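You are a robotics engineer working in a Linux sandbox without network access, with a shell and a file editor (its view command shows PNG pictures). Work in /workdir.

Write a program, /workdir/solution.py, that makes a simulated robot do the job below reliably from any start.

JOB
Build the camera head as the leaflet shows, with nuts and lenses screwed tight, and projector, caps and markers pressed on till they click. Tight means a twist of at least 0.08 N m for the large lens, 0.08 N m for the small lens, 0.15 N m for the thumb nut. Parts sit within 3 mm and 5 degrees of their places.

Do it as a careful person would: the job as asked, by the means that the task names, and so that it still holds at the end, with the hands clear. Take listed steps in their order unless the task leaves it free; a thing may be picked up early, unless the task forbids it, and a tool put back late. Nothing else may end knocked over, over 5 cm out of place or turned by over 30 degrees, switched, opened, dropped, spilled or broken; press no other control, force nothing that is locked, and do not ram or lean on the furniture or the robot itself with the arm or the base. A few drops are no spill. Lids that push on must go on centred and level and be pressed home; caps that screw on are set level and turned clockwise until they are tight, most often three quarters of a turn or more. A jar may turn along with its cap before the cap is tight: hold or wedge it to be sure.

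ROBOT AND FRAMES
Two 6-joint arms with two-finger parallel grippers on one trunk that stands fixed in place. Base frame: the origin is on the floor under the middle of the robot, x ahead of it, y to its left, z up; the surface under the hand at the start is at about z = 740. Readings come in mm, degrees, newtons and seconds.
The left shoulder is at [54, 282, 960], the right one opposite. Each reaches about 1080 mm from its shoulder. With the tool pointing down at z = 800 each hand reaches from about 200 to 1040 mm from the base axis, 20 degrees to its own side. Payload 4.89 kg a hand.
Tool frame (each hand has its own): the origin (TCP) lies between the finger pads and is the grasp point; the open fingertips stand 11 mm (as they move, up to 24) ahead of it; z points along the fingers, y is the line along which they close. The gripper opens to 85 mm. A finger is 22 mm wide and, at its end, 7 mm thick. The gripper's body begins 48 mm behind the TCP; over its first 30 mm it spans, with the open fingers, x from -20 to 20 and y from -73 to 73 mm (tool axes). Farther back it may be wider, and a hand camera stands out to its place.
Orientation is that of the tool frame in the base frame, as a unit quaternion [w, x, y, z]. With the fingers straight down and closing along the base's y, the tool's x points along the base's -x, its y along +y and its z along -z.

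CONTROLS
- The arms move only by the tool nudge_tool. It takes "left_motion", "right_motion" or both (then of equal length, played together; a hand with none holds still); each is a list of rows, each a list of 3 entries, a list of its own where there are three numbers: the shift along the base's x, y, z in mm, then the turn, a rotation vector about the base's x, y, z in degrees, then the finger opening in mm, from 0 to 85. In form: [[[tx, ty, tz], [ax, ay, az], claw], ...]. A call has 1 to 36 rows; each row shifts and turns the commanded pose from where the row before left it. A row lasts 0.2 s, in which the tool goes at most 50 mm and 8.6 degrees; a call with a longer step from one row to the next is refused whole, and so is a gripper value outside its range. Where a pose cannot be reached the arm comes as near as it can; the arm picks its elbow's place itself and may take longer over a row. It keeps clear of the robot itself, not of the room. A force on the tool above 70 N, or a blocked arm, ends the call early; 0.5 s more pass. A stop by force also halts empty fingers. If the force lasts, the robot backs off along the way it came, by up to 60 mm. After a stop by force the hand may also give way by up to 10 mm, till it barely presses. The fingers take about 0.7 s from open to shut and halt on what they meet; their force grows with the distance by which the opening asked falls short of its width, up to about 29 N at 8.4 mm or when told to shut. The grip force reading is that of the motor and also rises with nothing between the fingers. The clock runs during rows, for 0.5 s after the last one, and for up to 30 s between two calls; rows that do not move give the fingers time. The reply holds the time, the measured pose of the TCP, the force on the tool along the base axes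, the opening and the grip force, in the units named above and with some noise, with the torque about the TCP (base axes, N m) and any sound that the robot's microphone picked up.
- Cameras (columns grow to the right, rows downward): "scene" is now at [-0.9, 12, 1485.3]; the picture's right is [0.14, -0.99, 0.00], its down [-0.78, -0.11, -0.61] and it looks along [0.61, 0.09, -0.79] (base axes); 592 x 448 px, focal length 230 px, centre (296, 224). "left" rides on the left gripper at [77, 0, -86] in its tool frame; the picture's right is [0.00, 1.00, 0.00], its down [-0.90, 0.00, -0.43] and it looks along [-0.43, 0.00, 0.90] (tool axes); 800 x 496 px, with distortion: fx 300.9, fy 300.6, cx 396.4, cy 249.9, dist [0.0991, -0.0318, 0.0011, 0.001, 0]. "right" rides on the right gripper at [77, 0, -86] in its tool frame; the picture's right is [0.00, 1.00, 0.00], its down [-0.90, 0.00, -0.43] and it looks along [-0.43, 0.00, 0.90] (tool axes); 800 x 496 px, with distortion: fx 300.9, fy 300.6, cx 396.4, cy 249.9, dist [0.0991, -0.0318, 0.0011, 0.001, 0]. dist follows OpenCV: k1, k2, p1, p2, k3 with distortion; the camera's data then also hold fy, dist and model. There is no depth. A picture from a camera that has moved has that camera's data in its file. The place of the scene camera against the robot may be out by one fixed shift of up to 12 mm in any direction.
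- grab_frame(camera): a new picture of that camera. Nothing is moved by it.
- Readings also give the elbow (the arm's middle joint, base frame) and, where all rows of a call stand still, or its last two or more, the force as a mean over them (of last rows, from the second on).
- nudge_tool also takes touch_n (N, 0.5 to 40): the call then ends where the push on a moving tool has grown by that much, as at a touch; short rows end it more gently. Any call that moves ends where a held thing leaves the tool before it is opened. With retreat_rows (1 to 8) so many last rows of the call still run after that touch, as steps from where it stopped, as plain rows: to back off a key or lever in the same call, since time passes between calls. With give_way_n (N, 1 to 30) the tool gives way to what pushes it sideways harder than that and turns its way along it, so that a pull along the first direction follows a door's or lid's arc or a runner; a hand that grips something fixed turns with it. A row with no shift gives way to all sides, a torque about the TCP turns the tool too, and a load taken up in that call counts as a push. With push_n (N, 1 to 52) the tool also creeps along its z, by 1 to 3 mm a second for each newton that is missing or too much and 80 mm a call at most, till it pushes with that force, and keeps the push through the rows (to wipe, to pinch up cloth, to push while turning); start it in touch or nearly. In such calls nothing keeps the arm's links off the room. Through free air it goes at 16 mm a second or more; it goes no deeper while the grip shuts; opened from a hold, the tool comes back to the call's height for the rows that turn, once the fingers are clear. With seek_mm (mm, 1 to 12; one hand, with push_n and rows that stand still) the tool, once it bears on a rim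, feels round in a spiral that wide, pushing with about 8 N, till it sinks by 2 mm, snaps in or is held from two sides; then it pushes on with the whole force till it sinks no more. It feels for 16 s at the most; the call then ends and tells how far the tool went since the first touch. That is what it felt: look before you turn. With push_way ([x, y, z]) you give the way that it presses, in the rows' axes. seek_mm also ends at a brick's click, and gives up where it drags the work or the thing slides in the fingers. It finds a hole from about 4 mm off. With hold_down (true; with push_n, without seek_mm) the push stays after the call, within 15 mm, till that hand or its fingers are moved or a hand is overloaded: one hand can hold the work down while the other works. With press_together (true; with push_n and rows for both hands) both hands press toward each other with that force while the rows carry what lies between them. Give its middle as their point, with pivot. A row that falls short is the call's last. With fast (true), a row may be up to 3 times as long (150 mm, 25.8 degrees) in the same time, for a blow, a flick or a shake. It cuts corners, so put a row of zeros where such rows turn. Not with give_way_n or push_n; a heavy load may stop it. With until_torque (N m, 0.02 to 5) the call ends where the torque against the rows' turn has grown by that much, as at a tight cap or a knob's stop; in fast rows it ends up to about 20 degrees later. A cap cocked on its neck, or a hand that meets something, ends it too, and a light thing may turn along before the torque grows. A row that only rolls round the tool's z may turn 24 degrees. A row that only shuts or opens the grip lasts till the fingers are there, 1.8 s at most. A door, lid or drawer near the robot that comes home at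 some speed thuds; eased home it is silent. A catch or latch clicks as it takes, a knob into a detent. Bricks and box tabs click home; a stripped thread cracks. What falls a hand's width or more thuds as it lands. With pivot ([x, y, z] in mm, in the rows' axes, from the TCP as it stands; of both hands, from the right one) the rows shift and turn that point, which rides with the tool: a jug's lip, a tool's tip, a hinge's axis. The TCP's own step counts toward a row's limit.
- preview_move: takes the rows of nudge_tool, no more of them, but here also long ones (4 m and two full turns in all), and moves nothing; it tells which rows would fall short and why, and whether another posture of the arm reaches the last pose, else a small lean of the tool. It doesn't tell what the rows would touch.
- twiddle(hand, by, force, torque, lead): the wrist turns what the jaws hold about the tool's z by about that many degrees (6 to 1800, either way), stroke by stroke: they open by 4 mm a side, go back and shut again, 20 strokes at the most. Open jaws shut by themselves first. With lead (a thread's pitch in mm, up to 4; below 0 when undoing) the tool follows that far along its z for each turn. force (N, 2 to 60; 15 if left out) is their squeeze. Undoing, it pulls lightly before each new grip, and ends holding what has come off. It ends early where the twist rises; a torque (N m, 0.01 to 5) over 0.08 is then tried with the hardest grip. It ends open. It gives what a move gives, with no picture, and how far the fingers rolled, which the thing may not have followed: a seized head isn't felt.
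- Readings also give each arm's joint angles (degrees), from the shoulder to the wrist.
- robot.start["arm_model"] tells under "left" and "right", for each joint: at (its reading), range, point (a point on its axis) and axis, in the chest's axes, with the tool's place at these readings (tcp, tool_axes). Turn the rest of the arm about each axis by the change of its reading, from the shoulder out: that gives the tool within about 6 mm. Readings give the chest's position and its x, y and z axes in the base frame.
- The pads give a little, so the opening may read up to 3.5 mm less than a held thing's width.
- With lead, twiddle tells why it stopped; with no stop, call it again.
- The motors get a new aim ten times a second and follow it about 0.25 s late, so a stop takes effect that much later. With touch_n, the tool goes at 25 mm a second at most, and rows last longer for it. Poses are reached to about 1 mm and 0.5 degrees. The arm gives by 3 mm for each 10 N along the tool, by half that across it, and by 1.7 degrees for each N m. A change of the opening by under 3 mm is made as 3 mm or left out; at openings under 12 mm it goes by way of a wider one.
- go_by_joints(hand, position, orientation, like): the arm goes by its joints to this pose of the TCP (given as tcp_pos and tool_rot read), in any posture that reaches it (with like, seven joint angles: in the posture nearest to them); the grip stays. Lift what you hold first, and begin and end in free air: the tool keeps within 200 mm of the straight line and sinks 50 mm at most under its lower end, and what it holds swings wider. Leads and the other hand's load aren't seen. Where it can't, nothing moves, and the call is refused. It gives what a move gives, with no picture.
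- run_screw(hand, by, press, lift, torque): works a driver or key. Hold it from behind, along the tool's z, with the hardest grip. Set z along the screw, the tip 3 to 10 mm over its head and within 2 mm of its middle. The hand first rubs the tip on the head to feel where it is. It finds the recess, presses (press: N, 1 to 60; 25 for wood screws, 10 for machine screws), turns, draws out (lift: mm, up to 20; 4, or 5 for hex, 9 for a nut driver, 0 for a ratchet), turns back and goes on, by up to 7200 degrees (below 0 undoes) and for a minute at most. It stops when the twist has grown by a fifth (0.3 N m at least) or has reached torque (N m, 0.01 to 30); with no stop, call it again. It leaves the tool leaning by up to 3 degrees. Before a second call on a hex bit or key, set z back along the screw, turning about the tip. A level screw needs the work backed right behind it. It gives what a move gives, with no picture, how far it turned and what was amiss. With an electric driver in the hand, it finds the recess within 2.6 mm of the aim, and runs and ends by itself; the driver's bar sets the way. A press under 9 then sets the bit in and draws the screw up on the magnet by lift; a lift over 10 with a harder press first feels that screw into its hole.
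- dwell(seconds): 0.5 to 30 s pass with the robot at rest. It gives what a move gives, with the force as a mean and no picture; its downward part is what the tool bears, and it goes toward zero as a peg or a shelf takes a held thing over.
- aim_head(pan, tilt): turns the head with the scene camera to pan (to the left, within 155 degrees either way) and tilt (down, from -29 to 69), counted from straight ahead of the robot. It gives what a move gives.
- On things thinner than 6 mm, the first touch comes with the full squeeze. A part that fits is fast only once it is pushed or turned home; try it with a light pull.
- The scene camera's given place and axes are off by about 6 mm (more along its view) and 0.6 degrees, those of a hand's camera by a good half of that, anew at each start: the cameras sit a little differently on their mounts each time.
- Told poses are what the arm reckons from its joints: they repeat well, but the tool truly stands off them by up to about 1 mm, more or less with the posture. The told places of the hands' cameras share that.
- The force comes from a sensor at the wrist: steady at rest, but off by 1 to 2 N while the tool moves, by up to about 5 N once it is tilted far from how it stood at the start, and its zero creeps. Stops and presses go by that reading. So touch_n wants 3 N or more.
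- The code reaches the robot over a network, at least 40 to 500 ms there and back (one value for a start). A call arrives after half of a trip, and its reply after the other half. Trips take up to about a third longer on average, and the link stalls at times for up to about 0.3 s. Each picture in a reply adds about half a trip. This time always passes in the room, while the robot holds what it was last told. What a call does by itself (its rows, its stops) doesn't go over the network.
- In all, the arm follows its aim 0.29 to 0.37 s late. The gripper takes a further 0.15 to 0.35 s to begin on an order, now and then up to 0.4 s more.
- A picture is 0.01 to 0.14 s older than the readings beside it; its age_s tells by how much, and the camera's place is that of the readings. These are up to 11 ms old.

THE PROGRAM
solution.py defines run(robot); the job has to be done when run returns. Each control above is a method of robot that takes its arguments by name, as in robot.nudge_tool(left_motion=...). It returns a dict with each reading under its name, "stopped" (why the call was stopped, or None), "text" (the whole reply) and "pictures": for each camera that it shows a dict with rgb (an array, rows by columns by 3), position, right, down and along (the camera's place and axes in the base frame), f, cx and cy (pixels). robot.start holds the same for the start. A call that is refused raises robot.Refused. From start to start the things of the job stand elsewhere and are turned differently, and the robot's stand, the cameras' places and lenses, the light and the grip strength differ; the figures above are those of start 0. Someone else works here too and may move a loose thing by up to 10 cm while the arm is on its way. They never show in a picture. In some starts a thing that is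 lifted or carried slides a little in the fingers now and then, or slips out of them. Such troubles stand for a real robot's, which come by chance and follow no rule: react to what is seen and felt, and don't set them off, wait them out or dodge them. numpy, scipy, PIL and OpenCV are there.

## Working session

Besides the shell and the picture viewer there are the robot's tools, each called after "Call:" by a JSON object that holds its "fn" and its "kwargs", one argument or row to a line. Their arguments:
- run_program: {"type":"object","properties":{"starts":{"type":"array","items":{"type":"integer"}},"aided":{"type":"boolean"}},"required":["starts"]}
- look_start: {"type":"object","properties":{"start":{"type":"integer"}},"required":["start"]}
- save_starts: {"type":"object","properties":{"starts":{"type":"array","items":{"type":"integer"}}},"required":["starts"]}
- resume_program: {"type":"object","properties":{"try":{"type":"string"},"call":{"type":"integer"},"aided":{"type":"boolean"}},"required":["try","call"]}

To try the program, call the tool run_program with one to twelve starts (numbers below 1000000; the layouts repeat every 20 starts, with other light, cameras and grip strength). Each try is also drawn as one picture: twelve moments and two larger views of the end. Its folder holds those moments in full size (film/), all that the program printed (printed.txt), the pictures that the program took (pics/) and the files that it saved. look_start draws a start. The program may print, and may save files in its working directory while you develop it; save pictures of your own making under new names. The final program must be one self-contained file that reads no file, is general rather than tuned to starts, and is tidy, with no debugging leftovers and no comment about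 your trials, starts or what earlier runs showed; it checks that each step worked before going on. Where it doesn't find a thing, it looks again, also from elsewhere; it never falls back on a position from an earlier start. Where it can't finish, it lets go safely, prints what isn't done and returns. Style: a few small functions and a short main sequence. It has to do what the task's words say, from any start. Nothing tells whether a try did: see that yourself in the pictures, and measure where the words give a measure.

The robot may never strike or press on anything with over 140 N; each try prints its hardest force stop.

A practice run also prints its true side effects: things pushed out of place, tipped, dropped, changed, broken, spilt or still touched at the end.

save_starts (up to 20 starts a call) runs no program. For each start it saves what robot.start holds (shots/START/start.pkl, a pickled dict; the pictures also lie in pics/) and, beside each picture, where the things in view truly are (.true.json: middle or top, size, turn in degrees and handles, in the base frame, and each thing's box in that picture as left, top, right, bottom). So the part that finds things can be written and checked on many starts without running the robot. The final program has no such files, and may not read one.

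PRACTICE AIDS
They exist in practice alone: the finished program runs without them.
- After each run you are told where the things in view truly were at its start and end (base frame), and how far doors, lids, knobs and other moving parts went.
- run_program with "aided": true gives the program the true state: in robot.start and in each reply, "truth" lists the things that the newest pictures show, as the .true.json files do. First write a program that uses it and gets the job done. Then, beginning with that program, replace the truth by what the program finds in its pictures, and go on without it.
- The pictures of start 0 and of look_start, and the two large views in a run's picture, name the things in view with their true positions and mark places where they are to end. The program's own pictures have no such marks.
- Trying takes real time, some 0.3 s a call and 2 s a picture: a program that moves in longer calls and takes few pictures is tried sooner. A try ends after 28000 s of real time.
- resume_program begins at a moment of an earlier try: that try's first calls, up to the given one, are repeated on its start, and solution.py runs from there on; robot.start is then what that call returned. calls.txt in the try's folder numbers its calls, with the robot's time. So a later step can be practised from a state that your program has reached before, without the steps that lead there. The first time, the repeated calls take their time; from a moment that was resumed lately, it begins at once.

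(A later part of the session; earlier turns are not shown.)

```bash
cd /workdir; cat src/d_hand.py src/e_search.py
```

```text
# ---------------------------------------------------------------- the hands

EYE, SIGHT, DOWN = np.array([77.0, 0, -86]), unit(np.array([-0.53, 0, 1])), turn(180 * Y)


def downward(pos, yaw=0, tilt=0):
    """A tool pose with the fingers down and tilted toward `yaw`; the camera is on the other side."""
    return Pose(pos, turn(yaw * Z) @ turn(-tilt * Y) @ DOWN)


def pointing(axis, camera_side):
    """The tool's orientation with its fingers along `axis` and its camera toward `camera_side`."""
    y = unit(np.cross(axis, camera_side))
    return np.array([np.cross(y, unit(axis)), y, unit(axis)]).T


def gripper_balls(opening):
    """Rows of middle and radius that outline the gripper and its camera, in the tool's frame."""
    tip, face, across = fingertip(opening), opening / 2, np.linspace(-11, 11, 5)
    half = np.vstack([grid_of(across, face + np.array([0, 4, 8]), [tip], [0]),
                      grid_of(across, face + np.array([0, 6.5, 13]), tip - np.array([7, 15, 24]), [0]),
                      grid_of([-8, 8], face + np.array([8, 17, 26]), tip - np.array([41, 54]), [8]),
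                      grid_of([0], [10, 32, 54], [-68], [21]), grid_of([0, 45], [0], [-115], [36]),
                      grid_of([72, 90], [8], [-92], [13])])
    return np.vstack([half, half * [1, -1, 1, 1]])


class Hand:
    def __init__(self, robot, side):
        self.robot, self.side, self.sign = robot, side, 1 if side == 'left' else -1
        self.shoulder = np.array([60, 420 * self.sign, 960])
        self.home = downward([330, 430 * self.sign, 1080])
        self.mount, self.white, self.calibrated = Pose(), None, False
        self.asked, self.snapped = 85.0, False
        self.part = self.grasp = self.grip = self.width = None
        self.note(robot.start)
        self.bracket = self.pose.inverse() * told_place(robot.start['pictures'][side])

    def note(self, reply):
        w, x, y, z = reply[self.side + '_tool_rot']
        self.pose = Pose(reply[self.side + '_tcp_pos'], Rotation.from_quat([x, y, z, w]).as_matrix())
        self.opening = reply[self.side + '_width']
        self.twist = reply[self.side + '_ft_torque'][2]
        self.stopped, self.text = reply['stopped'], reply['text']
        self.snapped |= any('snap' in row or 'click' in row for row in self.text.splitlines() if row.startswith('heard'))
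        if self.part:
            self.part.pose = self.pose * self.grip

    def wrist(self, pos, axis):
        """The middles of the three wrist joints, and the tool's orientation at no wrist roll."""
        last = pos - 242 * axis
        out = last - self.shoulder
        swing = np.arctan2(out[1], out[0]) + self.sign * np.arcsin(134 / max(np.hypot(*out[:2]), 135))
        across = np.array([-np.sin(swing), np.cos(swing), 0])
        ahead = unit(np.cross(axis, across))
        return last - [0 * Z, 100 * ahead, 100 * ahead - 127 * self.sign * across], pointing(axis, -ahead)

    def roll(self, tool):
        return heading(tool.rot[:, 0] @ self.wrist(tool.pos, tool.axis)[1])

    def stretch(self, tool):
        return np.linalg.norm(self.wrist(tool.pos, tool.axis)[0][2] - self.shoulder)

    def reaches(self, tool):
        out = tool.pos - 242 * tool.axis - self.shoulder
        return (np.hypot(*out[:2]) > 240 and self.sign * tool.pos[1] > -300
                and 200 < self.stretch(tool) < 808 and abs(self.roll(tool)) < 165)

    def strain(self, tool):
        """How awkward a pose is for the arm."""
        return ((angle_between(tool.axis, -Z) / 45) ** 3 + (self.roll(tool) / 160) ** 2
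                + max(0, self.stretch(tool) - 730) / 50 + max(0, 380 - self.stretch(tool)) / 80)

    def balls(self, tool, opening):
        """Rows of middle and radius that outline the hand and its wrist at this pose."""
        balls, wrist = gripper_balls(opening), self.wrist(tool.pos, tool.axis)[0]
        return np.vstack([np.insert(tool(balls[:, :3]), 3, balls[:, 3], 1), np.insert(wrist, 3, 58, 1)])

    def way(self, start, goal, stride=45):
        """Poses from start to goal that keep the wrist roll inside its range."""
        rolls = self.roll(start), self.roll(goal)
        count = int(max(np.linalg.norm(goal.pos - start.pos) / stride, abs(rolls[1] - rolls[0]) / 8)) + 1
        while True:
            poses = [start]
            for t in np.arange(1, count + 1) / count:
                pos, axis = (1 - t) * start.pos + t * goal.pos, unit((1 - t) * start.axis + t * goal.axis)
                poses.append(Pose(pos, self.wrist(pos, axis)[1] @ turn(np.interp(t, [0, 1], rolls) * Z)))
            most = max(np.linalg.norm(rotvec_of(b.rot @ a.rot.T)) for a, b in zip(poses, poses[1:]))
            if most < 8.3:
                return poses[1:]
            count = int(count * most / 8) + 1

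    def play(self, steps, **options):
        """Runs rows of shift and turn at the opening asked, until they end or are stopped."""
        rows = [[list(map(float, shift)), list(map(float, spin)), float(self.asked)] for shift, spin in steps]
        for first in range(0, len(rows), 36):
            self.note(self.robot.nudge_tool(**{self.side + '_motion': rows[first:first + 36]}, **options))
            if self.stopped:
                return

    def move(self, *goals, stride=45, **options):
        poses = [self.pose]
        for goal in goals:
            poses += self.way(poses[-1], goal, stride) + [goal] * (1 if goal is goals[-1] else 2)
        self.play([(b.pos - a.pos, rotvec_of(b.rot @ a.rot.T)) for a, b in zip(poses, poses[1:])], **options)

    def rest(self, rows=2, **options):
        self.play([(0 * Z, 0 * Z)] * rows, **options)

    def set_opening(self, opening):
        self.asked = np.clip(opening, 0, 85)
        self.rest(1)

    def check_hold(self):
        if self.part and self.opening < self.width - 6:
            name, self.part = self.part.kind.name, None
            raise Trouble(f'the {name} slipped out of the fingers')


# ---------------------------------------------------------------- searching the pictures

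CORNER, CELL, CELLS = np.array([280.0, -620]), 2, (464, 672)
LEVEL = (4, 4, 0.5, 0.05, 0.05, 3)


def top_view(view, height):
    """The picture laid onto a level plane, as cells over the table, and which cells it shows."""
    x, y = (CORNER[i] + CELL * (8 * np.arange(CELLS[i] // 8) + 3.5) for i in (0, 1))
    points = np.stack(np.broadcast_arrays(x[:, None], y, height), -1)
    pixels, shown = (cv2.resize(a.astype(np.float32), CELLS[::-1]) for a in (view.project(points), view.shows(points)))
    return view.read(pixels), shown > 0.99


def edge_energy(image, blur):
    """The squared slopes of a picture: along its columns, crossed, along its rows."""
    u, v = (cv2.Sobel(image, cv2.CV_32F, dx, 1 - dx, scale=1 / 8) for dx in (1, 0))
    return cv2.GaussianBlur(np.dstack([(u * u).sum(2), (u * v).sum(2), (v * v).sum(2)]), (0, 0), blur)


def hues(rgb):
    """log(red / green), log(blue / green) and brightness of colours given against the table's."""
    red, green, blue = np.moveaxis(rgb + 0.01, -1, 0)
    return np.stack([np.log(red / green), np.log(blue / green), (red + green + blue) / 3], -1)


def within(colour, bounds):
    return np.all((colour > bounds[::2]) & (colour < bounds[1::2]), axis=-1)


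def fused(views, height, measure):
    """The mean over the views of a measure of their top views."""
    total, count = 0, 0.5
    for view in views:
        image, shown = top_view(view, height)
        total += np.atleast_3d(measure(image, view.hand.white)) * shown[..., None]
        count += shown[..., None]
    return (total / count).astype(np.float32)


def edge_directions(image, white):
    """Edges as vectors at twice their angle, so that the two ways along an edge count alike."""
    uu, uv, vv = np.moveaxis(edge_energy(image, 1.2), -1, 0)
    return np.dstack([uu - vv, -2 * uv]) / (uu + vv + 12)[..., None]


def find_outline(lines, patches, height, views, yaws, avoid=()):
    """The pose at this height that best matches level edges `lines`, and `patches` of points and their colour."""
    def coarse(z, measure):
        return cv2.resize(fused(views, height + z, measure), None, fx=0.5, fy=0.5, interpolation=cv2.INTER_AREA)

    def gathered(image, points, weights):
        kernel = np.zeros((2 * half + 1,) * 2, np.float32)
        np.add.at(kernel, tuple(np.round(points[:, :2] / (2 * CELL)).astype(int).T + half), weights)
        return cv2.filter2D(image, -1, kernel, borderType=cv2.BORDER_CONSTANT)

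    half = int(np.hypot(lines[:, 0], lines[:, 1]).max() / (2 * CELL)) + 2
    edges = [(coarse(z, edge_directions), lines[lines[:, 2].round() == z]) for z in np.unique(lines[:, 2].round())]
    colours = [(coarse(0, lambda image, white: within(hues(image / white), bounds)), at) for at, bounds in patches]
    cells = np.insert(CORNER + CELL * (2 * np.indices(np.array(CELLS) // 2).transpose(1, 2, 0) + 0.5), 2, height, -1)
    free = np.all([cells[..., 2] > 0] + [thing.distance(cells) > 30 for thing in avoid], axis=0)
    best = -np.inf, None
    for yaw in yaws:
        spin = turn(yaw * Z).T
        score = sum(gathered(image, points @ spin, 0.25 / len(points)) for image, points in colours)
        for image, rows in edges:
            doubled = 2 * np.radians(yaw + heading(rows[:, 3:].T))
            for channel, weights in enumerate((np.cos(doubled), np.sin(doubled))):
                score += gathered(image[..., channel], rows[:, :3] @ spin, weights / len(lines))
        top = np.unravel_index(np.argmax(score * free), score.shape)
        if score[top] > best[0]:
            best = score[top], Pose(cells[top], turn(yaw * Z))
    return best[1]


def top_lines(shape, z=0):
    return shape.creases[np.abs(shape.creases[:, 2] - z) < 0.1] - [0, 0, z, 0, 0, 0]


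def levelled(pose, height):
    return Pose(pose.pos * [1, 1, 0] + height * Z, turn(heading(pose.rot[:, 0]) * Z))


def find_frame(views):
    labels = [(grid_of(x + np.arange(-12, 13, 4), [-38, -30], [0]), colour) for x, colour in ((-50, BLUE), (50, RED))]
    return find_outline(top_lines(FRAME), labels, FRAME_TOP, views, range(0, 360, 3))


def find_board(shape, views, avoid):
    wood = grid_of(*[np.arange(-90, 91, 15)] * 2, [0]), WOOD
    pose = find_outline(top_lines(shape), [wood], BOARD_TOP, views, range(-132, -47, 3), avoid)
    return levelled(fit(shape, pose, nearest_views(views, pose.pos, 4), LEVEL).pose, BOARD_TOP)


def find_leaflet(views, avoid):
    return find_outline(LEAFLET_LINES, [], TABLE, views, range(-126, -53, 2), avoid) * Pose(rot=LEAFLET_LEAN)


def find_plate(views):
    dark = grid_of(np.arange(-108, 109, 8), [-19, 19], [0]), PLATE.colours[0][1]
    poses = [find_outline(top_lines(PLATE.shape, 8), [dark], top, views, range(0, 180, 3)) for top in (748, 756, 765, 795)]
    return max((fit(PLATE.shape, pose.shifted(-8 * Z), nearest_views(views, pose.pos, 4), (3, 3, 2, 2, 2, 3))
                for pose in poses), key=lambda match: match.quality)


def calibrate(hand, frame, views):
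    """Corrects the place of a hand's camera from its views of the frame; returns the frame's match."""
    tries = []
    for shift in (0 * X, 4 * X, -4 * X, 4 * Y, -4 * Y):
        hand.mount = Pose()
        tries.append((fit(FRAME, frame.shifted(shift), views, (10, 10, 0.01, 0.01, 0.01, 3),
                          (12, 10, 8, 6, 5, 4, 3, 2, 1.5, 1.5), calibrate=[hand]), hand.mount))
    match, hand.mount = max(tries, key=lambda one: one[0].quality)
    return match


def nearest_views(views, point, count):
    """The nearest of the views that show the surroundings of the point, or failing that the nearest one."""
    around = point + grid_of([-18, 18], [-18, 18], [0])
    views = sorted(views, key=lambda view: np.linalg.norm(view.camera.pos - point))
    return [view for view in views if view.shows(around).all()][:count] or views[:1]


def colour_share(views, points, bounds):
    """How many of the points, as a share, show this colour."""
    return np.mean([within(hues(view.read(view.project(points)[None]) / view.hand.white), bounds) for view in views])


def has_colours(kind, pose, views):
    around = grid_of(*[[-3, 0, 3]] * 3)
    return all(colour_share(views, pose(z * Z + around), bounds) > 0.4 for z, bounds in kind.colours)


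def stands_out(image, white):
    ground = cv2.medianBlur(image.astype(np.uint8), 35).astype(np.float32)
    differs = np.linalg.norm(image - ground, axis=2) / (np.linalg.norm(ground, axis=2) + 1)
    return np.clip(differs * 4 - 0.2, 0, 1) * (ground.mean(axis=2) > 0.35 * white.mean())


def find_blobs(views, height, avoid):
    """Places away from the things to avoid where something small stands out from its surroundings."""
    cells = np.insert(CORNER + CELL * np.indices(CELLS).transpose(1, 2, 0), 2, height, -1)
    marks = fused(views, height, stands_out)[..., 0]
    for thing in avoid:
        marks *= np.minimum(thing.distance(cells), thing.distance(cells + 11 * Z)) > 4
    for step, size in ((cv2.MORPH_CLOSE, 3), (cv2.MORPH_OPEN, 5)):
        marks = cv2.morphologyEx(marks, step, cv2.getStructuringElement(cv2.MORPH_ELLIPSE, (size, size)))
    uu, uv, vv = (ndimage.gaussian_filter(marks, 6, order) * 36 for order in ((2, 0), (1, 1), (0, 2)))
    roundness, marks = -(uu + vv) / 2 - np.hypot((uu - vv) / 2, uv), ndimage.gaussian_filter(marks, 5)
    return list(cells[(marks == ndimage.maximum_filter(marks, 11)) & (marks > 0.12) & (roundness > 0.025)])


def rests_of(kind):
    """The orientations in which a part can rest, each with how usual it is."""
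    yaws = [turn(yaw * Z) for yaw in range(0, 360, 15)]
    flat = yaws[:kind.period // 15 or 1]
    return ([(rot, 1) for rot in flat] + [(rot @ turn(180 * X), 0.7) for rot in flat]
            + [(rot @ turn(kind.lying * Y), 0.95) for rot in yaws])


def slide_onto_edges(shape, pose, views):
    """Shifts a placed shape over the table to where its edges match best; returns the evidence and the pose."""
    shifts = grid_of(np.arange(-20, 21, 2), np.arange(-20, 21, 2), [0])
    middle, evidence = pose(shape.middle), np.zeros(len(shifts))
    for view in views:
        _, pixels, normals = view.edges(shape, pose)
        if len(pixels):
            moved = pixels + (view.project(middle + shifts) - view.project(middle))[:, None]
            uu, uv, vv = np.moveaxis(view.read(moved, view.energy), -1, 0)
            across = uu * normals[:, 0] ** 2 + 2 * uv * normals[:, 0] * normals[:, 1] + vv * normals[:, 1] ** 2
            evidence += ((across / (across + 3 * (uu + vv - across) + 25)) - 0.2).sum(axis=1)
    return evidence.max(), pose.shifted(shifts[evidence.argmax()])


def level_under(points, supports):
    """The heights of the table, or of the highest of the supports, under points."""
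    heights = np.arange(TABLE, TABLE + 50)
    columns = (points * [1, 1, 0])[..., None, :] + (heights[:, None] - 0.4) * Z
    return (heights * np.any([thing.distance(columns) < 0 for thing in supports], axis=0)).max(axis=-1).clip(TABLE)


def match_part(kind, spot, views, supports):
    """The best match of a part of this kind that rests near the spot, if any has its colours. On a step it may lean."""
    ring = toward(np.arange(0, 360, 15)).T
    levels = level_under(spot + 24 * ring, supports)
    beds = [(level, np.eye(3), 0.3) for level in set(levels)]
    if len(beds) > 1:
        beds.append((levels.min(), turn(18 * unit(np.cross((levels - levels.mean()) @ ring, Z))), 8))
    guesses = []
    for level, lean, doubt in beds:
        for rot, usual in rests_of(kind):
            evidence, pose = slide_onto_edges(kind.shape, kind.shape.resting(lean @ rot, spot * [1, 1, 0] + level * Z), views)
            guesses.append((evidence * usual, pose, usual * (1 - doubt / 100), (3, 3, 0.5 + doubt / 3, doubt, doubt, 8)))
    guesses = [guess for guess in sorted(guesses, key=lambda guess: -guess[0])[:30] if has_colours(kind, guess[1], views)]
    matches = [(fit(kind.shape, pose, views, spread, (3, 2, 1.5, 1.5)), usual) for _, pose, usual, spread in guesses[:5]]
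    return max(matches, key=lambda one: one[0].evidence * one[1], default=[None])[0]


def find_parts(wanted, spots, views, supports, known):
    """Tells which of the wanted kinds lie at the spots, besides the known things."""
    matches, wanted, found = [], list(wanted), []
    for spot in spots:
        close, around = nearest_views(views, spot, 3), spot + grid_of(*[np.arange(-18, 19, 3)] * 2, [0])
        for kind in set(wanted):
            if colour_share(close, around, kind.colours[0][1]) > 0.04:
                match = match_part(kind, spot, close, supports)
                if match and match.quality > 0.15:
                    matches.append((match.evidence, Thing(kind.shape, match.pose, kind)))
    for _, part in sorted(matches, key=lambda one: -one[0]):
        core = part.pose(0.7 * part.shape.skin + 0.3 * part.shape.middle)
        if part.kind in wanted and all(thing.distance(core).min() > 0 for thing in known + found):
            wanted.remove(part.kind)
            found.append(part)
    return found


def window_up(pose, views):
    """The projector's pose, turned end for end if the views show its dark window at the foot."""
    votes = 0
    for end, outward in ((pose(40 * Z), pose.axis), (pose.pos, -pose.axis)):
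        for view in views:
            facing = unit(view.camera.pos - end) @ outward
            if facing > 0.35 and view.shows(end):
                centre, rim = (np.median(view.read(view.project(end + circle(0 * Z, r, 1)[None, :, :3] @ pose.rot.T)), (0, 1))
                               for r in (2, 7.2))
                votes += facing * (outward @ pose.axis) * (min(np.linalg.norm(centre - rim) / np.linalg.norm(rim), 0.8) - 0.35)
    return pose if votes >= 0 else pose * Pose(40 * Z, turn(180 * Y))
```

```bash
cd /workdir; cat src/f_bench.py src/g_plan.py
```

```text
# ---------------------------------------------------------------- moving and looking

WALL = -690
STATIONS = {'right': [(480, -280, 0), (620, -280, 0), (760, -280, 0), (880, -280, 0), (960, -250, 25)],
            'left': [(480, 380, 0), (620, 380, 0), (760, 380, 0), (890, 380, 0), (970, 280, 25),
                     (820, 80, 0), (700, 60, 0), (590, 60, 0), (480, 60, 0)]}


class Bench:
    """What is known of the things on the table, and the hands' ways among them."""

    def __init__(self, robot):
        self.robot, self.hands = robot, [Hand(robot, side) for side in STATIONS]
        self.frame, self.leaflet, self.area = None, None, None
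        self.boards, self.loose, self.mounted = [], [], []

    @property
    def things(self):
        return [thing for thing in [self.frame, self.leaflet] + self.boards + self.loose + self.mounted if thing]

    def missing(self):
        """The kinds of the parts that are not yet mounted, one entry for each part."""
        return [kind for kind in KINDS for _ in kind.seats[sum(part.kind is kind for part in self.mounted):]]

    def set_frame(self, pose):
        for part in self.mounted:
            part.pose = pose * self.frame.pose.inverse() * part.pose
        self.frame = Thing(FRAME, pose)

    def room(self, points, radii=0, skip=None):
        """For each set of balls, its least distance from the table, the wall and the things."""
        gaps = np.minimum(points[..., 2] - TABLE, points[..., 1] - WALL)
        for thing in self.things:
            near = np.linalg.norm(points - thing.middle, axis=-1) < thing.shape.extent + radii + 40
            if thing is not skip and near.any():
                gaps[near] = np.minimum(gaps[near], thing.distance(points[near]))
        return (gaps - radii).min(axis=-1)

    def flies(self, hand, tool):
        """Whether the hand and its load are clear of everything here, and above any loose part."""
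        balls = hand.balls(tool, min(hand.asked, 85) if not hand.part else hand.opening)
        if hand.part:
            balls = np.vstack([balls, np.insert((tool * hand.grip)(hand.part.shape.skin), 3, 0, 1)])
        return ((balls[:, 2] - balls[:, 3]).min() > (796 if self.leaflet else 1015)
                and self.room(balls[:, :3], balls[:, 3], hand.part) > 11)

    def route(self, hand, start, goal):
        """The corners of the lowest clear way from start to goal, if there is one."""
        for height in np.arange(min(start.pos[2], goal.pos[2]), 1150, 12):
            over = [pose.shifted(max(0, height - pose.pos[2]) * Z) for pose in (start, goal)]
            if all(self.flies(hand, pose) for pose in over) and all(
                    self.flies(hand, pose) and hand.stretch(pose) < 815 for pose in hand.way(*over, 25)):
                return [pose for pose, low in zip(over, (start, goal)) if height > low.pos[2]] + [goal]

    def travel(self, hand, goal):
        """Takes the hand over everything in its way to the goal, once the other hand has made room."""
        for other in self.hands:
            if other is not hand and goal is not hand.home and np.linalg.norm(other.pose.pos - other.home.pos) > 20:
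                self.travel(other, other.home)
        corners = self.route(hand, hand.pose, goal)
        if not corners:
            via = downward([600, 300 * hand.sign, 1060])
            legs = self.route(hand, hand.pose, via), self.route(hand, via, goal)
            if not all(legs):
                raise Trouble('there is no clear way for the arm')
            corners = legs[0] + legs[1]
        hand.move(*corners)
        hand.check_hold()
        if hand.stopped:
            raise Trouble('the arm was stopped on its way')

    def look(self, hand):
        return View(self.robot.grab_frame(camera=hand.side)['pictures'][hand.side], hand, self.leaflet)

    def look_at(self, hand, point, side, tilt=12):
        """A close picture of the point, taken from about the direction `side`."""
        options = grid_of(range(-165, 181, 15), [0, 12, 25, 40], [190, 235, 290])
        for off, lean, distance in options[np.argsort(np.abs(options - [0, tilt, 190]) @ [1 / 15, 1 / 10, 1 / 35])]:
            tool = downward(point, side + off + 180, lean) * Pose(-EYE - distance * SIGHT)
            sight = np.linspace(point, tool(EYE), 12)[3:]
            if hand.reaches(tool) and self.flies(hand, tool) and self.room(sight) > 4:
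                self.travel(hand, tool)
                return self.look(hand)
        raise Trouble('there is no place to look from')

    def find_fixtures(self, views):
        """Finds the large things: frame, boards, leaflet and, while it is loose, the clamp plate."""
        for view in views:
            view.leaflet = None
        guesses = [find_frame(views)] + ([self.frame.pose] if self.frame else [])
        self.set_frame(max((self.match_frame(pose, nearest_views(views, pose.pos, 5)) for pose in guesses),
                           key=lambda match: match.quality).pose)
        self.boards, self.loose = [], []
        for shape in BOARDS:
            self.boards.append(Thing(shape, find_board(shape, views, [self.frame] + self.boards)))
        if PLATE in self.missing():
            plate = find_plate(views)
            self.loose = [Thing(PLATE.shape, plate.pose, PLATE)] if plate.quality > 0.15 else []
        self.leaflet = Thing(LEAFLET, find_leaflet(views, [self.frame] + self.boards + self.loose))
        for view in views:
            view.leaflet = self.leaflet

    def match_frame(self, pose, views, held=()):
        """Fits the frame from this pose on, leaving out what the parts on it and in the hand hide."""
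        hiding = [Thing(part.shape, pose * self.frame.pose.inverse() * part.pose) for part in self.mounted]
        return fit(FRAME, levelled(pose, FRAME_TOP), views, LEVEL, (10, 7, 5, 3, 2, 1.5, 1.5), hiding + list(held))

    def calibrate(self, hand, views):
        """Takes close views of the frame and corrects the place of the hand's camera by them."""
        side = heading(hand.shoulder - self.frame.middle)
        close = [self.look_at(hand, self.frame.pose.pos, side + off, tilt) for off, tilt in ((-90, 0), (0, 25), (0, 0), (90, 0))]
        match = calibrate(hand, self.frame.pose, [view for view in views if view.hand is hand] + close)
        if match.quality < 0.15:
            raise Trouble('the frame was not found')
        self.set_frame(match.pose)
        hand.calibrated = True
        return close

    def survey(self, shift=0):
        """Looks over the whole table and finds everything on it anew."""
        views = []
        for hand in self.hands:
            hand.asked = 85
            for x, y, tilt in STATIONS[hand.side]:
                self.travel(hand, downward([x - abs(shift), y + shift, 1035], shift / 2, tilt))
                views.append(self.look(hand))
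            hand.white = np.median([np.median(view.image[:280], (0, 1)) for view in views if view.hand is hand], 0)
        self.find_fixtures(views)
        close = [view for hand in self.hands[::-1] if not hand.calibrated for view in self.calibrate(hand, views)]
        if close:
            self.find_fixtures(views)
        spots = find_blobs(views, TABLE + 10, [self.frame, self.leaflet] + self.loose + self.mounted)
        wanted = [kind for kind in self.missing() if kind is not PLATE]
        self.loose += find_parts(wanted, spots, views + close, self.boards, self.things)
        if self.area is None:
            standing = [thing.pose(thing.shape.skin) for thing in self.things]
            self.area = Delaunay(np.vstack([skin[skin[:, 2] < FRAME_TOP, :2] for skin in standing]))

    def inspect(self, hand, part):
        """Measures a loose part from close by."""
        kind, home = part.kind, heading(hand.shoulder - part.middle)
        first = home + (wrap(heading(part.pose.axis) - home, 180) if 45 < part.tilt < 135 else 45)
        sides = [first, first - np.copysign(90, first - home)]
        hand.asked = 85
        views = [self.look_at(hand, part.middle, side) for side in
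                 sorted(sides, key=lambda side: angle_between(toward(side), hand.pose.rot[:, 0]))]
        supports = self.boards + [self.frame] + self.mounted
        match = match_part(kind, part.middle, views, supports) if kind is not PLATE else None
        for start in [part.pose] + ([match.pose] if match else []):
            free = fit(kind.shape, start, views, (3, 3, 3, 8, 8, 8))
            if has_colours(kind, free.pose, views) and free.evidence > (1.2 * match.evidence if match else 0):
                match = free
        if not match or match.quality < 0.22:
            raise Trouble(f'the {kind.name} is not where it was')
        part.pose = window_up(match.pose, views) if kind is PROJECTOR else match.pose


# ---------------------------------------------------------------- choosing grasps and places

TILTS = [0, -20, 20, -33, 33, -45, 45, -57, 57]
Grasp = namedtuple('Grasp', 'cost hand grip width opening spin pitch')
Transfer = namedtuple('Transfer', 'cost grasp goal seated')


def crowding(bench, hand, tool, part, openings, lifts=(0,)):
    """How cramped the fingers are at this pose, open and shut, for each lift of the tool; infinite if they don't fit."""
    balls = np.vstack([hand.balls(tool, opening) for opening in openings])
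    shifts = np.vstack([0 * X] + [margin * toward(np.arange(0, 360, 90) + heading(tool.rot[:, 1])).T for margin in (2.5, 6)])
    points = balls[:, :3] + (np.outer(lifts, Z)[:, None] + shifts)[:, :, None]
    fits = bench.room(points, balls[:, 3], part) > 1.2
    return np.where(fits[:, 0], 3 * ~fits[:, :5].all(axis=1) + ~fits.all(axis=1), np.inf)


def grasps_of(bench, hand, part, pitches, endwise=False):
    """The best grasps for each pitch: the angle between the fingers and the part's axis, 0 from its top."""
    kind = part.kind
    width, held = (part.shape.height, part.middle) if endwise else (kind.width, part.pose(kind.waist * Z))
    spins = np.arange(0, 360, kind.period or 15) + (0 if kind.period else heading(part.pose.rot[2]))
    for pitch in pitches:
        grasps, depth = [], 11 if pitch else kind.waist - kind.tips
        for spin in spins:
            rot = part.pose.rot @ turn(spin * Z) @ turn(pitch * Y) @ DOWN @ turn(90 * endwise * Z)
            tool = Pose(held - (fingertip(width) - depth) * rot[:, 2], rot)
            if (abs(rot[2, 1]) > (0.35 if kind.period else 0.15) or rot[2, 2] > -0.48
                    or not hand.reaches(tool) or not hand.reaches(tool.shifted(70 * Z))):
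                continue
            lifts = np.arange(0, 13, 1.0)
            lifts = lifts[(lifts * abs(rot[2, 0]) < 8.6) & (depth + lifts * rot[2, 2] > 2)]
            for opening, penalty in ((width + 16, 0), (width + 7, 1.5)):
                costs = crowding(bench, hand, tool, part, (width, opening), lifts) + lifts / 6 + penalty
                grip = tool.shifted(lifts[costs.argmin()] * Z).inverse() * part.pose
                grasps.append(Grasp(costs.min() + hand.strain(tool), hand, grip, width, opening, spin, pitch))
                if costs.min() < 3:
                    break
        yield from sorted((grasp for grasp in grasps if np.isfinite(grasp.cost)), key=lambda grasp: grasp.cost)[:2]


def best_goal(bench, part, grasp, goals, headroom):
    """Of pairs of cost and pose for the part, the one that suits the arm best, with its whole cost."""
    hand, options, best = grasp.hand, [], (np.inf, None)
    for cost, goal in goals:
        tool = goal * grasp.grip.inverse()
        if tool.axis[2] < -0.48 and hand.reaches(tool) and hand.reaches(tool.shifted(headroom * Z)):
            options.append((cost + hand.strain(tool), goal, tool))
    for cost, goal, tool in sorted(options, key=lambda option: option[0]):
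        if cost < best[0]:
            cost += crowding(bench, hand, tool, part, (grasp.width, grasp.width + 11))[0]
            best = (cost, goal) if cost < best[0] else best
    return best


def seat_goals(bench, kind, seat, grasp):
    """The part's poses on its seat; those are better from which the hand's camera sees much of the frame."""
    for yaw in range(0, 360, kind.period or 15):
        pose = Pose(seat, turn(yaw * Z))
        eye = (pose * grasp.grip.inverse())(EYE)
        yield max(0, abs(eye[0]) - 60) / 40, bench.frame.pose * pose


def free_spots(bench, part, hands):
    """Level places with room round them that one of the hands reaches from above, the nearest to the part first."""
    spots = grid_of(np.arange(400, 950, 25), np.arange(-450, 500, 25), [0.0])
    ring = np.vstack([0 * X, 30 * toward(np.arange(0, 360, 30)).T])
    levels = level_under(spots[:, None] + ring, bench.boards)
    spots[:, 2] = levels[:, 0]
    free = (np.ptp(levels, axis=1) == 0) & (bench.area.find_simplex((spots[:, None] + ring)[..., :2]) >= 0).all(axis=1)
    for thing in bench.things:
        if thing is not part and thing not in bench.boards:
            free &= thing.distance(spots + 20 * Z) > 45
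    spots = [spot for spot in spots[free] if any(
        hand.reaches(downward(spot + 100 * Z)) and hand.stretch(downward(spot + 100 * Z)) < 770 for hand in hands)]
    return sorted(spots, key=lambda spot: np.linalg.norm(spot - part.middle))


def rest_goals(bench, part, grasp, spots, lean):
    """The part's poses, leaning so about the fingers' closing line, on some of the spots that the hand reaches."""
    hand, shape = grasp.hand, part.shape
    spots = [spot for spot in spots if hand.stretch(downward(spot + 60 * Z)) < 830]
    for spot in spots[:3] + spots[3:200:len(spots) // 12 + 1]:
        for yaw in range(0, 360, 20):
            goal = shape.resting(turn(yaw * Z) @ turn(lean * Y) @ turn(-grasp.spin * Z), spot)
            if lean and angle_between(goal.axis, (hand.shoulder - spot) * [1, 1, 0]) > 70:
                continue
            if part.kind is PLATE and not lies_free(bench, part, goal):
                continue
            yield np.linalg.norm(spot - part.middle) / 300, goal


def lies_free(bench, part, goal):
    core, skin = (goal(scale * part.shape.skin) for scale in (0.5, 1.05))
    return (np.ptp(level_under(core, bench.boards)) == 0 and (bench.area.find_simplex(core[:, :2]) >= 0).all()
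            and bench.room(skin + 2 * Z, 0, part) > 1.5)


def fitters(bench, kind, seat):
    """The hands that reach the seat from above."""
    tool = downward(bench.frame.pose(seat) + (kind.tips + 24 + 40) * Z)
    return [hand for hand in bench.hands if hand.reaches(tool) and hand.stretch(tool) < 803]


def plan(bench, part, seat, preferred=None):
    """The part's next transfer: onto its seat if that can be done, else upright to a free spot, else lying there."""
    def best(hands, pitches, goals_of, seated=False, endwise=False):
        transfers = []
        for grasp in (grasp for hand in hands for grasp in grasps_of(bench, hand, part, pitches, endwise)):
            cost, goal = best_goal(bench, part, grasp, goals_of(grasp), 40 if seated else 70)
            transfers.append(Transfer(cost + grasp.cost - 2 * (grasp.hand is preferred), grasp, goal, seated))
        return min((t for t in transfers if np.isfinite(t.cost)), key=lambda t: t.cost, default=None)

    def seated(grasp):
        return seat_goals(bench, part.kind, seat, grasp)

    def upright(grasp):
        return rest_goals(bench, part, grasp, spots, 0)

    def lying(grasp):
        return rest_goals(bench, part, grasp, spots, -np.sign(grasp.pitch) * part.kind.lying)

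    hands = fitters(bench, part.kind, seat)
    spots = free_spots(bench, part, hands)
    transfer = (best(*((bench.hands, TILTS) if part.kind is PLATE else (hands, [0])), seated, seated=True)
                or best(bench.hands, TILTS, upright)
                or best(bench.hands, [sign * pitch for sign in (-1, 1) for pitch in (60, 90, 120, 135, 147)], lying)
                or best(bench.hands, [-90, 90], lying, endwise=True))
    if not transfer:
        raise Trouble(f'the {part.kind.name} is out of reach')
    return transfer


def frame_move(bench):
    """Where the frame has to be drawn so that every seat is within reach; None if it can stay."""
    def worst(pose):
        return max(min(hand.stretch(downward(pose(seat) + (kind.tips + 64) * Z)) for hand in bench.hands)
                   for kind in KINDS for seat in kind.seats)

    def cost(pose):
        hits = bench.room(pose(top_lines(FRAME)[:, :3]) - 15 * Z, 0, bench.frame) < 3
        return (np.linalg.norm(pose.pos - now.pos) + 1.5 * angle_between(pose.rot[:, 0], now.rot[:, 0])
                + 40 * hits + 10 * max(0, worst(pose) - 780))

    now = bench.frame.pose
    if worst(now) > 795:
        return min((now.turned(turn(spin * Z), now.pos).shifted(length * toward(way))
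                    for length, way, spin in grid_of([10, 20, 30, 40], range(120, 241, 20), range(-20, 21, 10))), key=cost)
```

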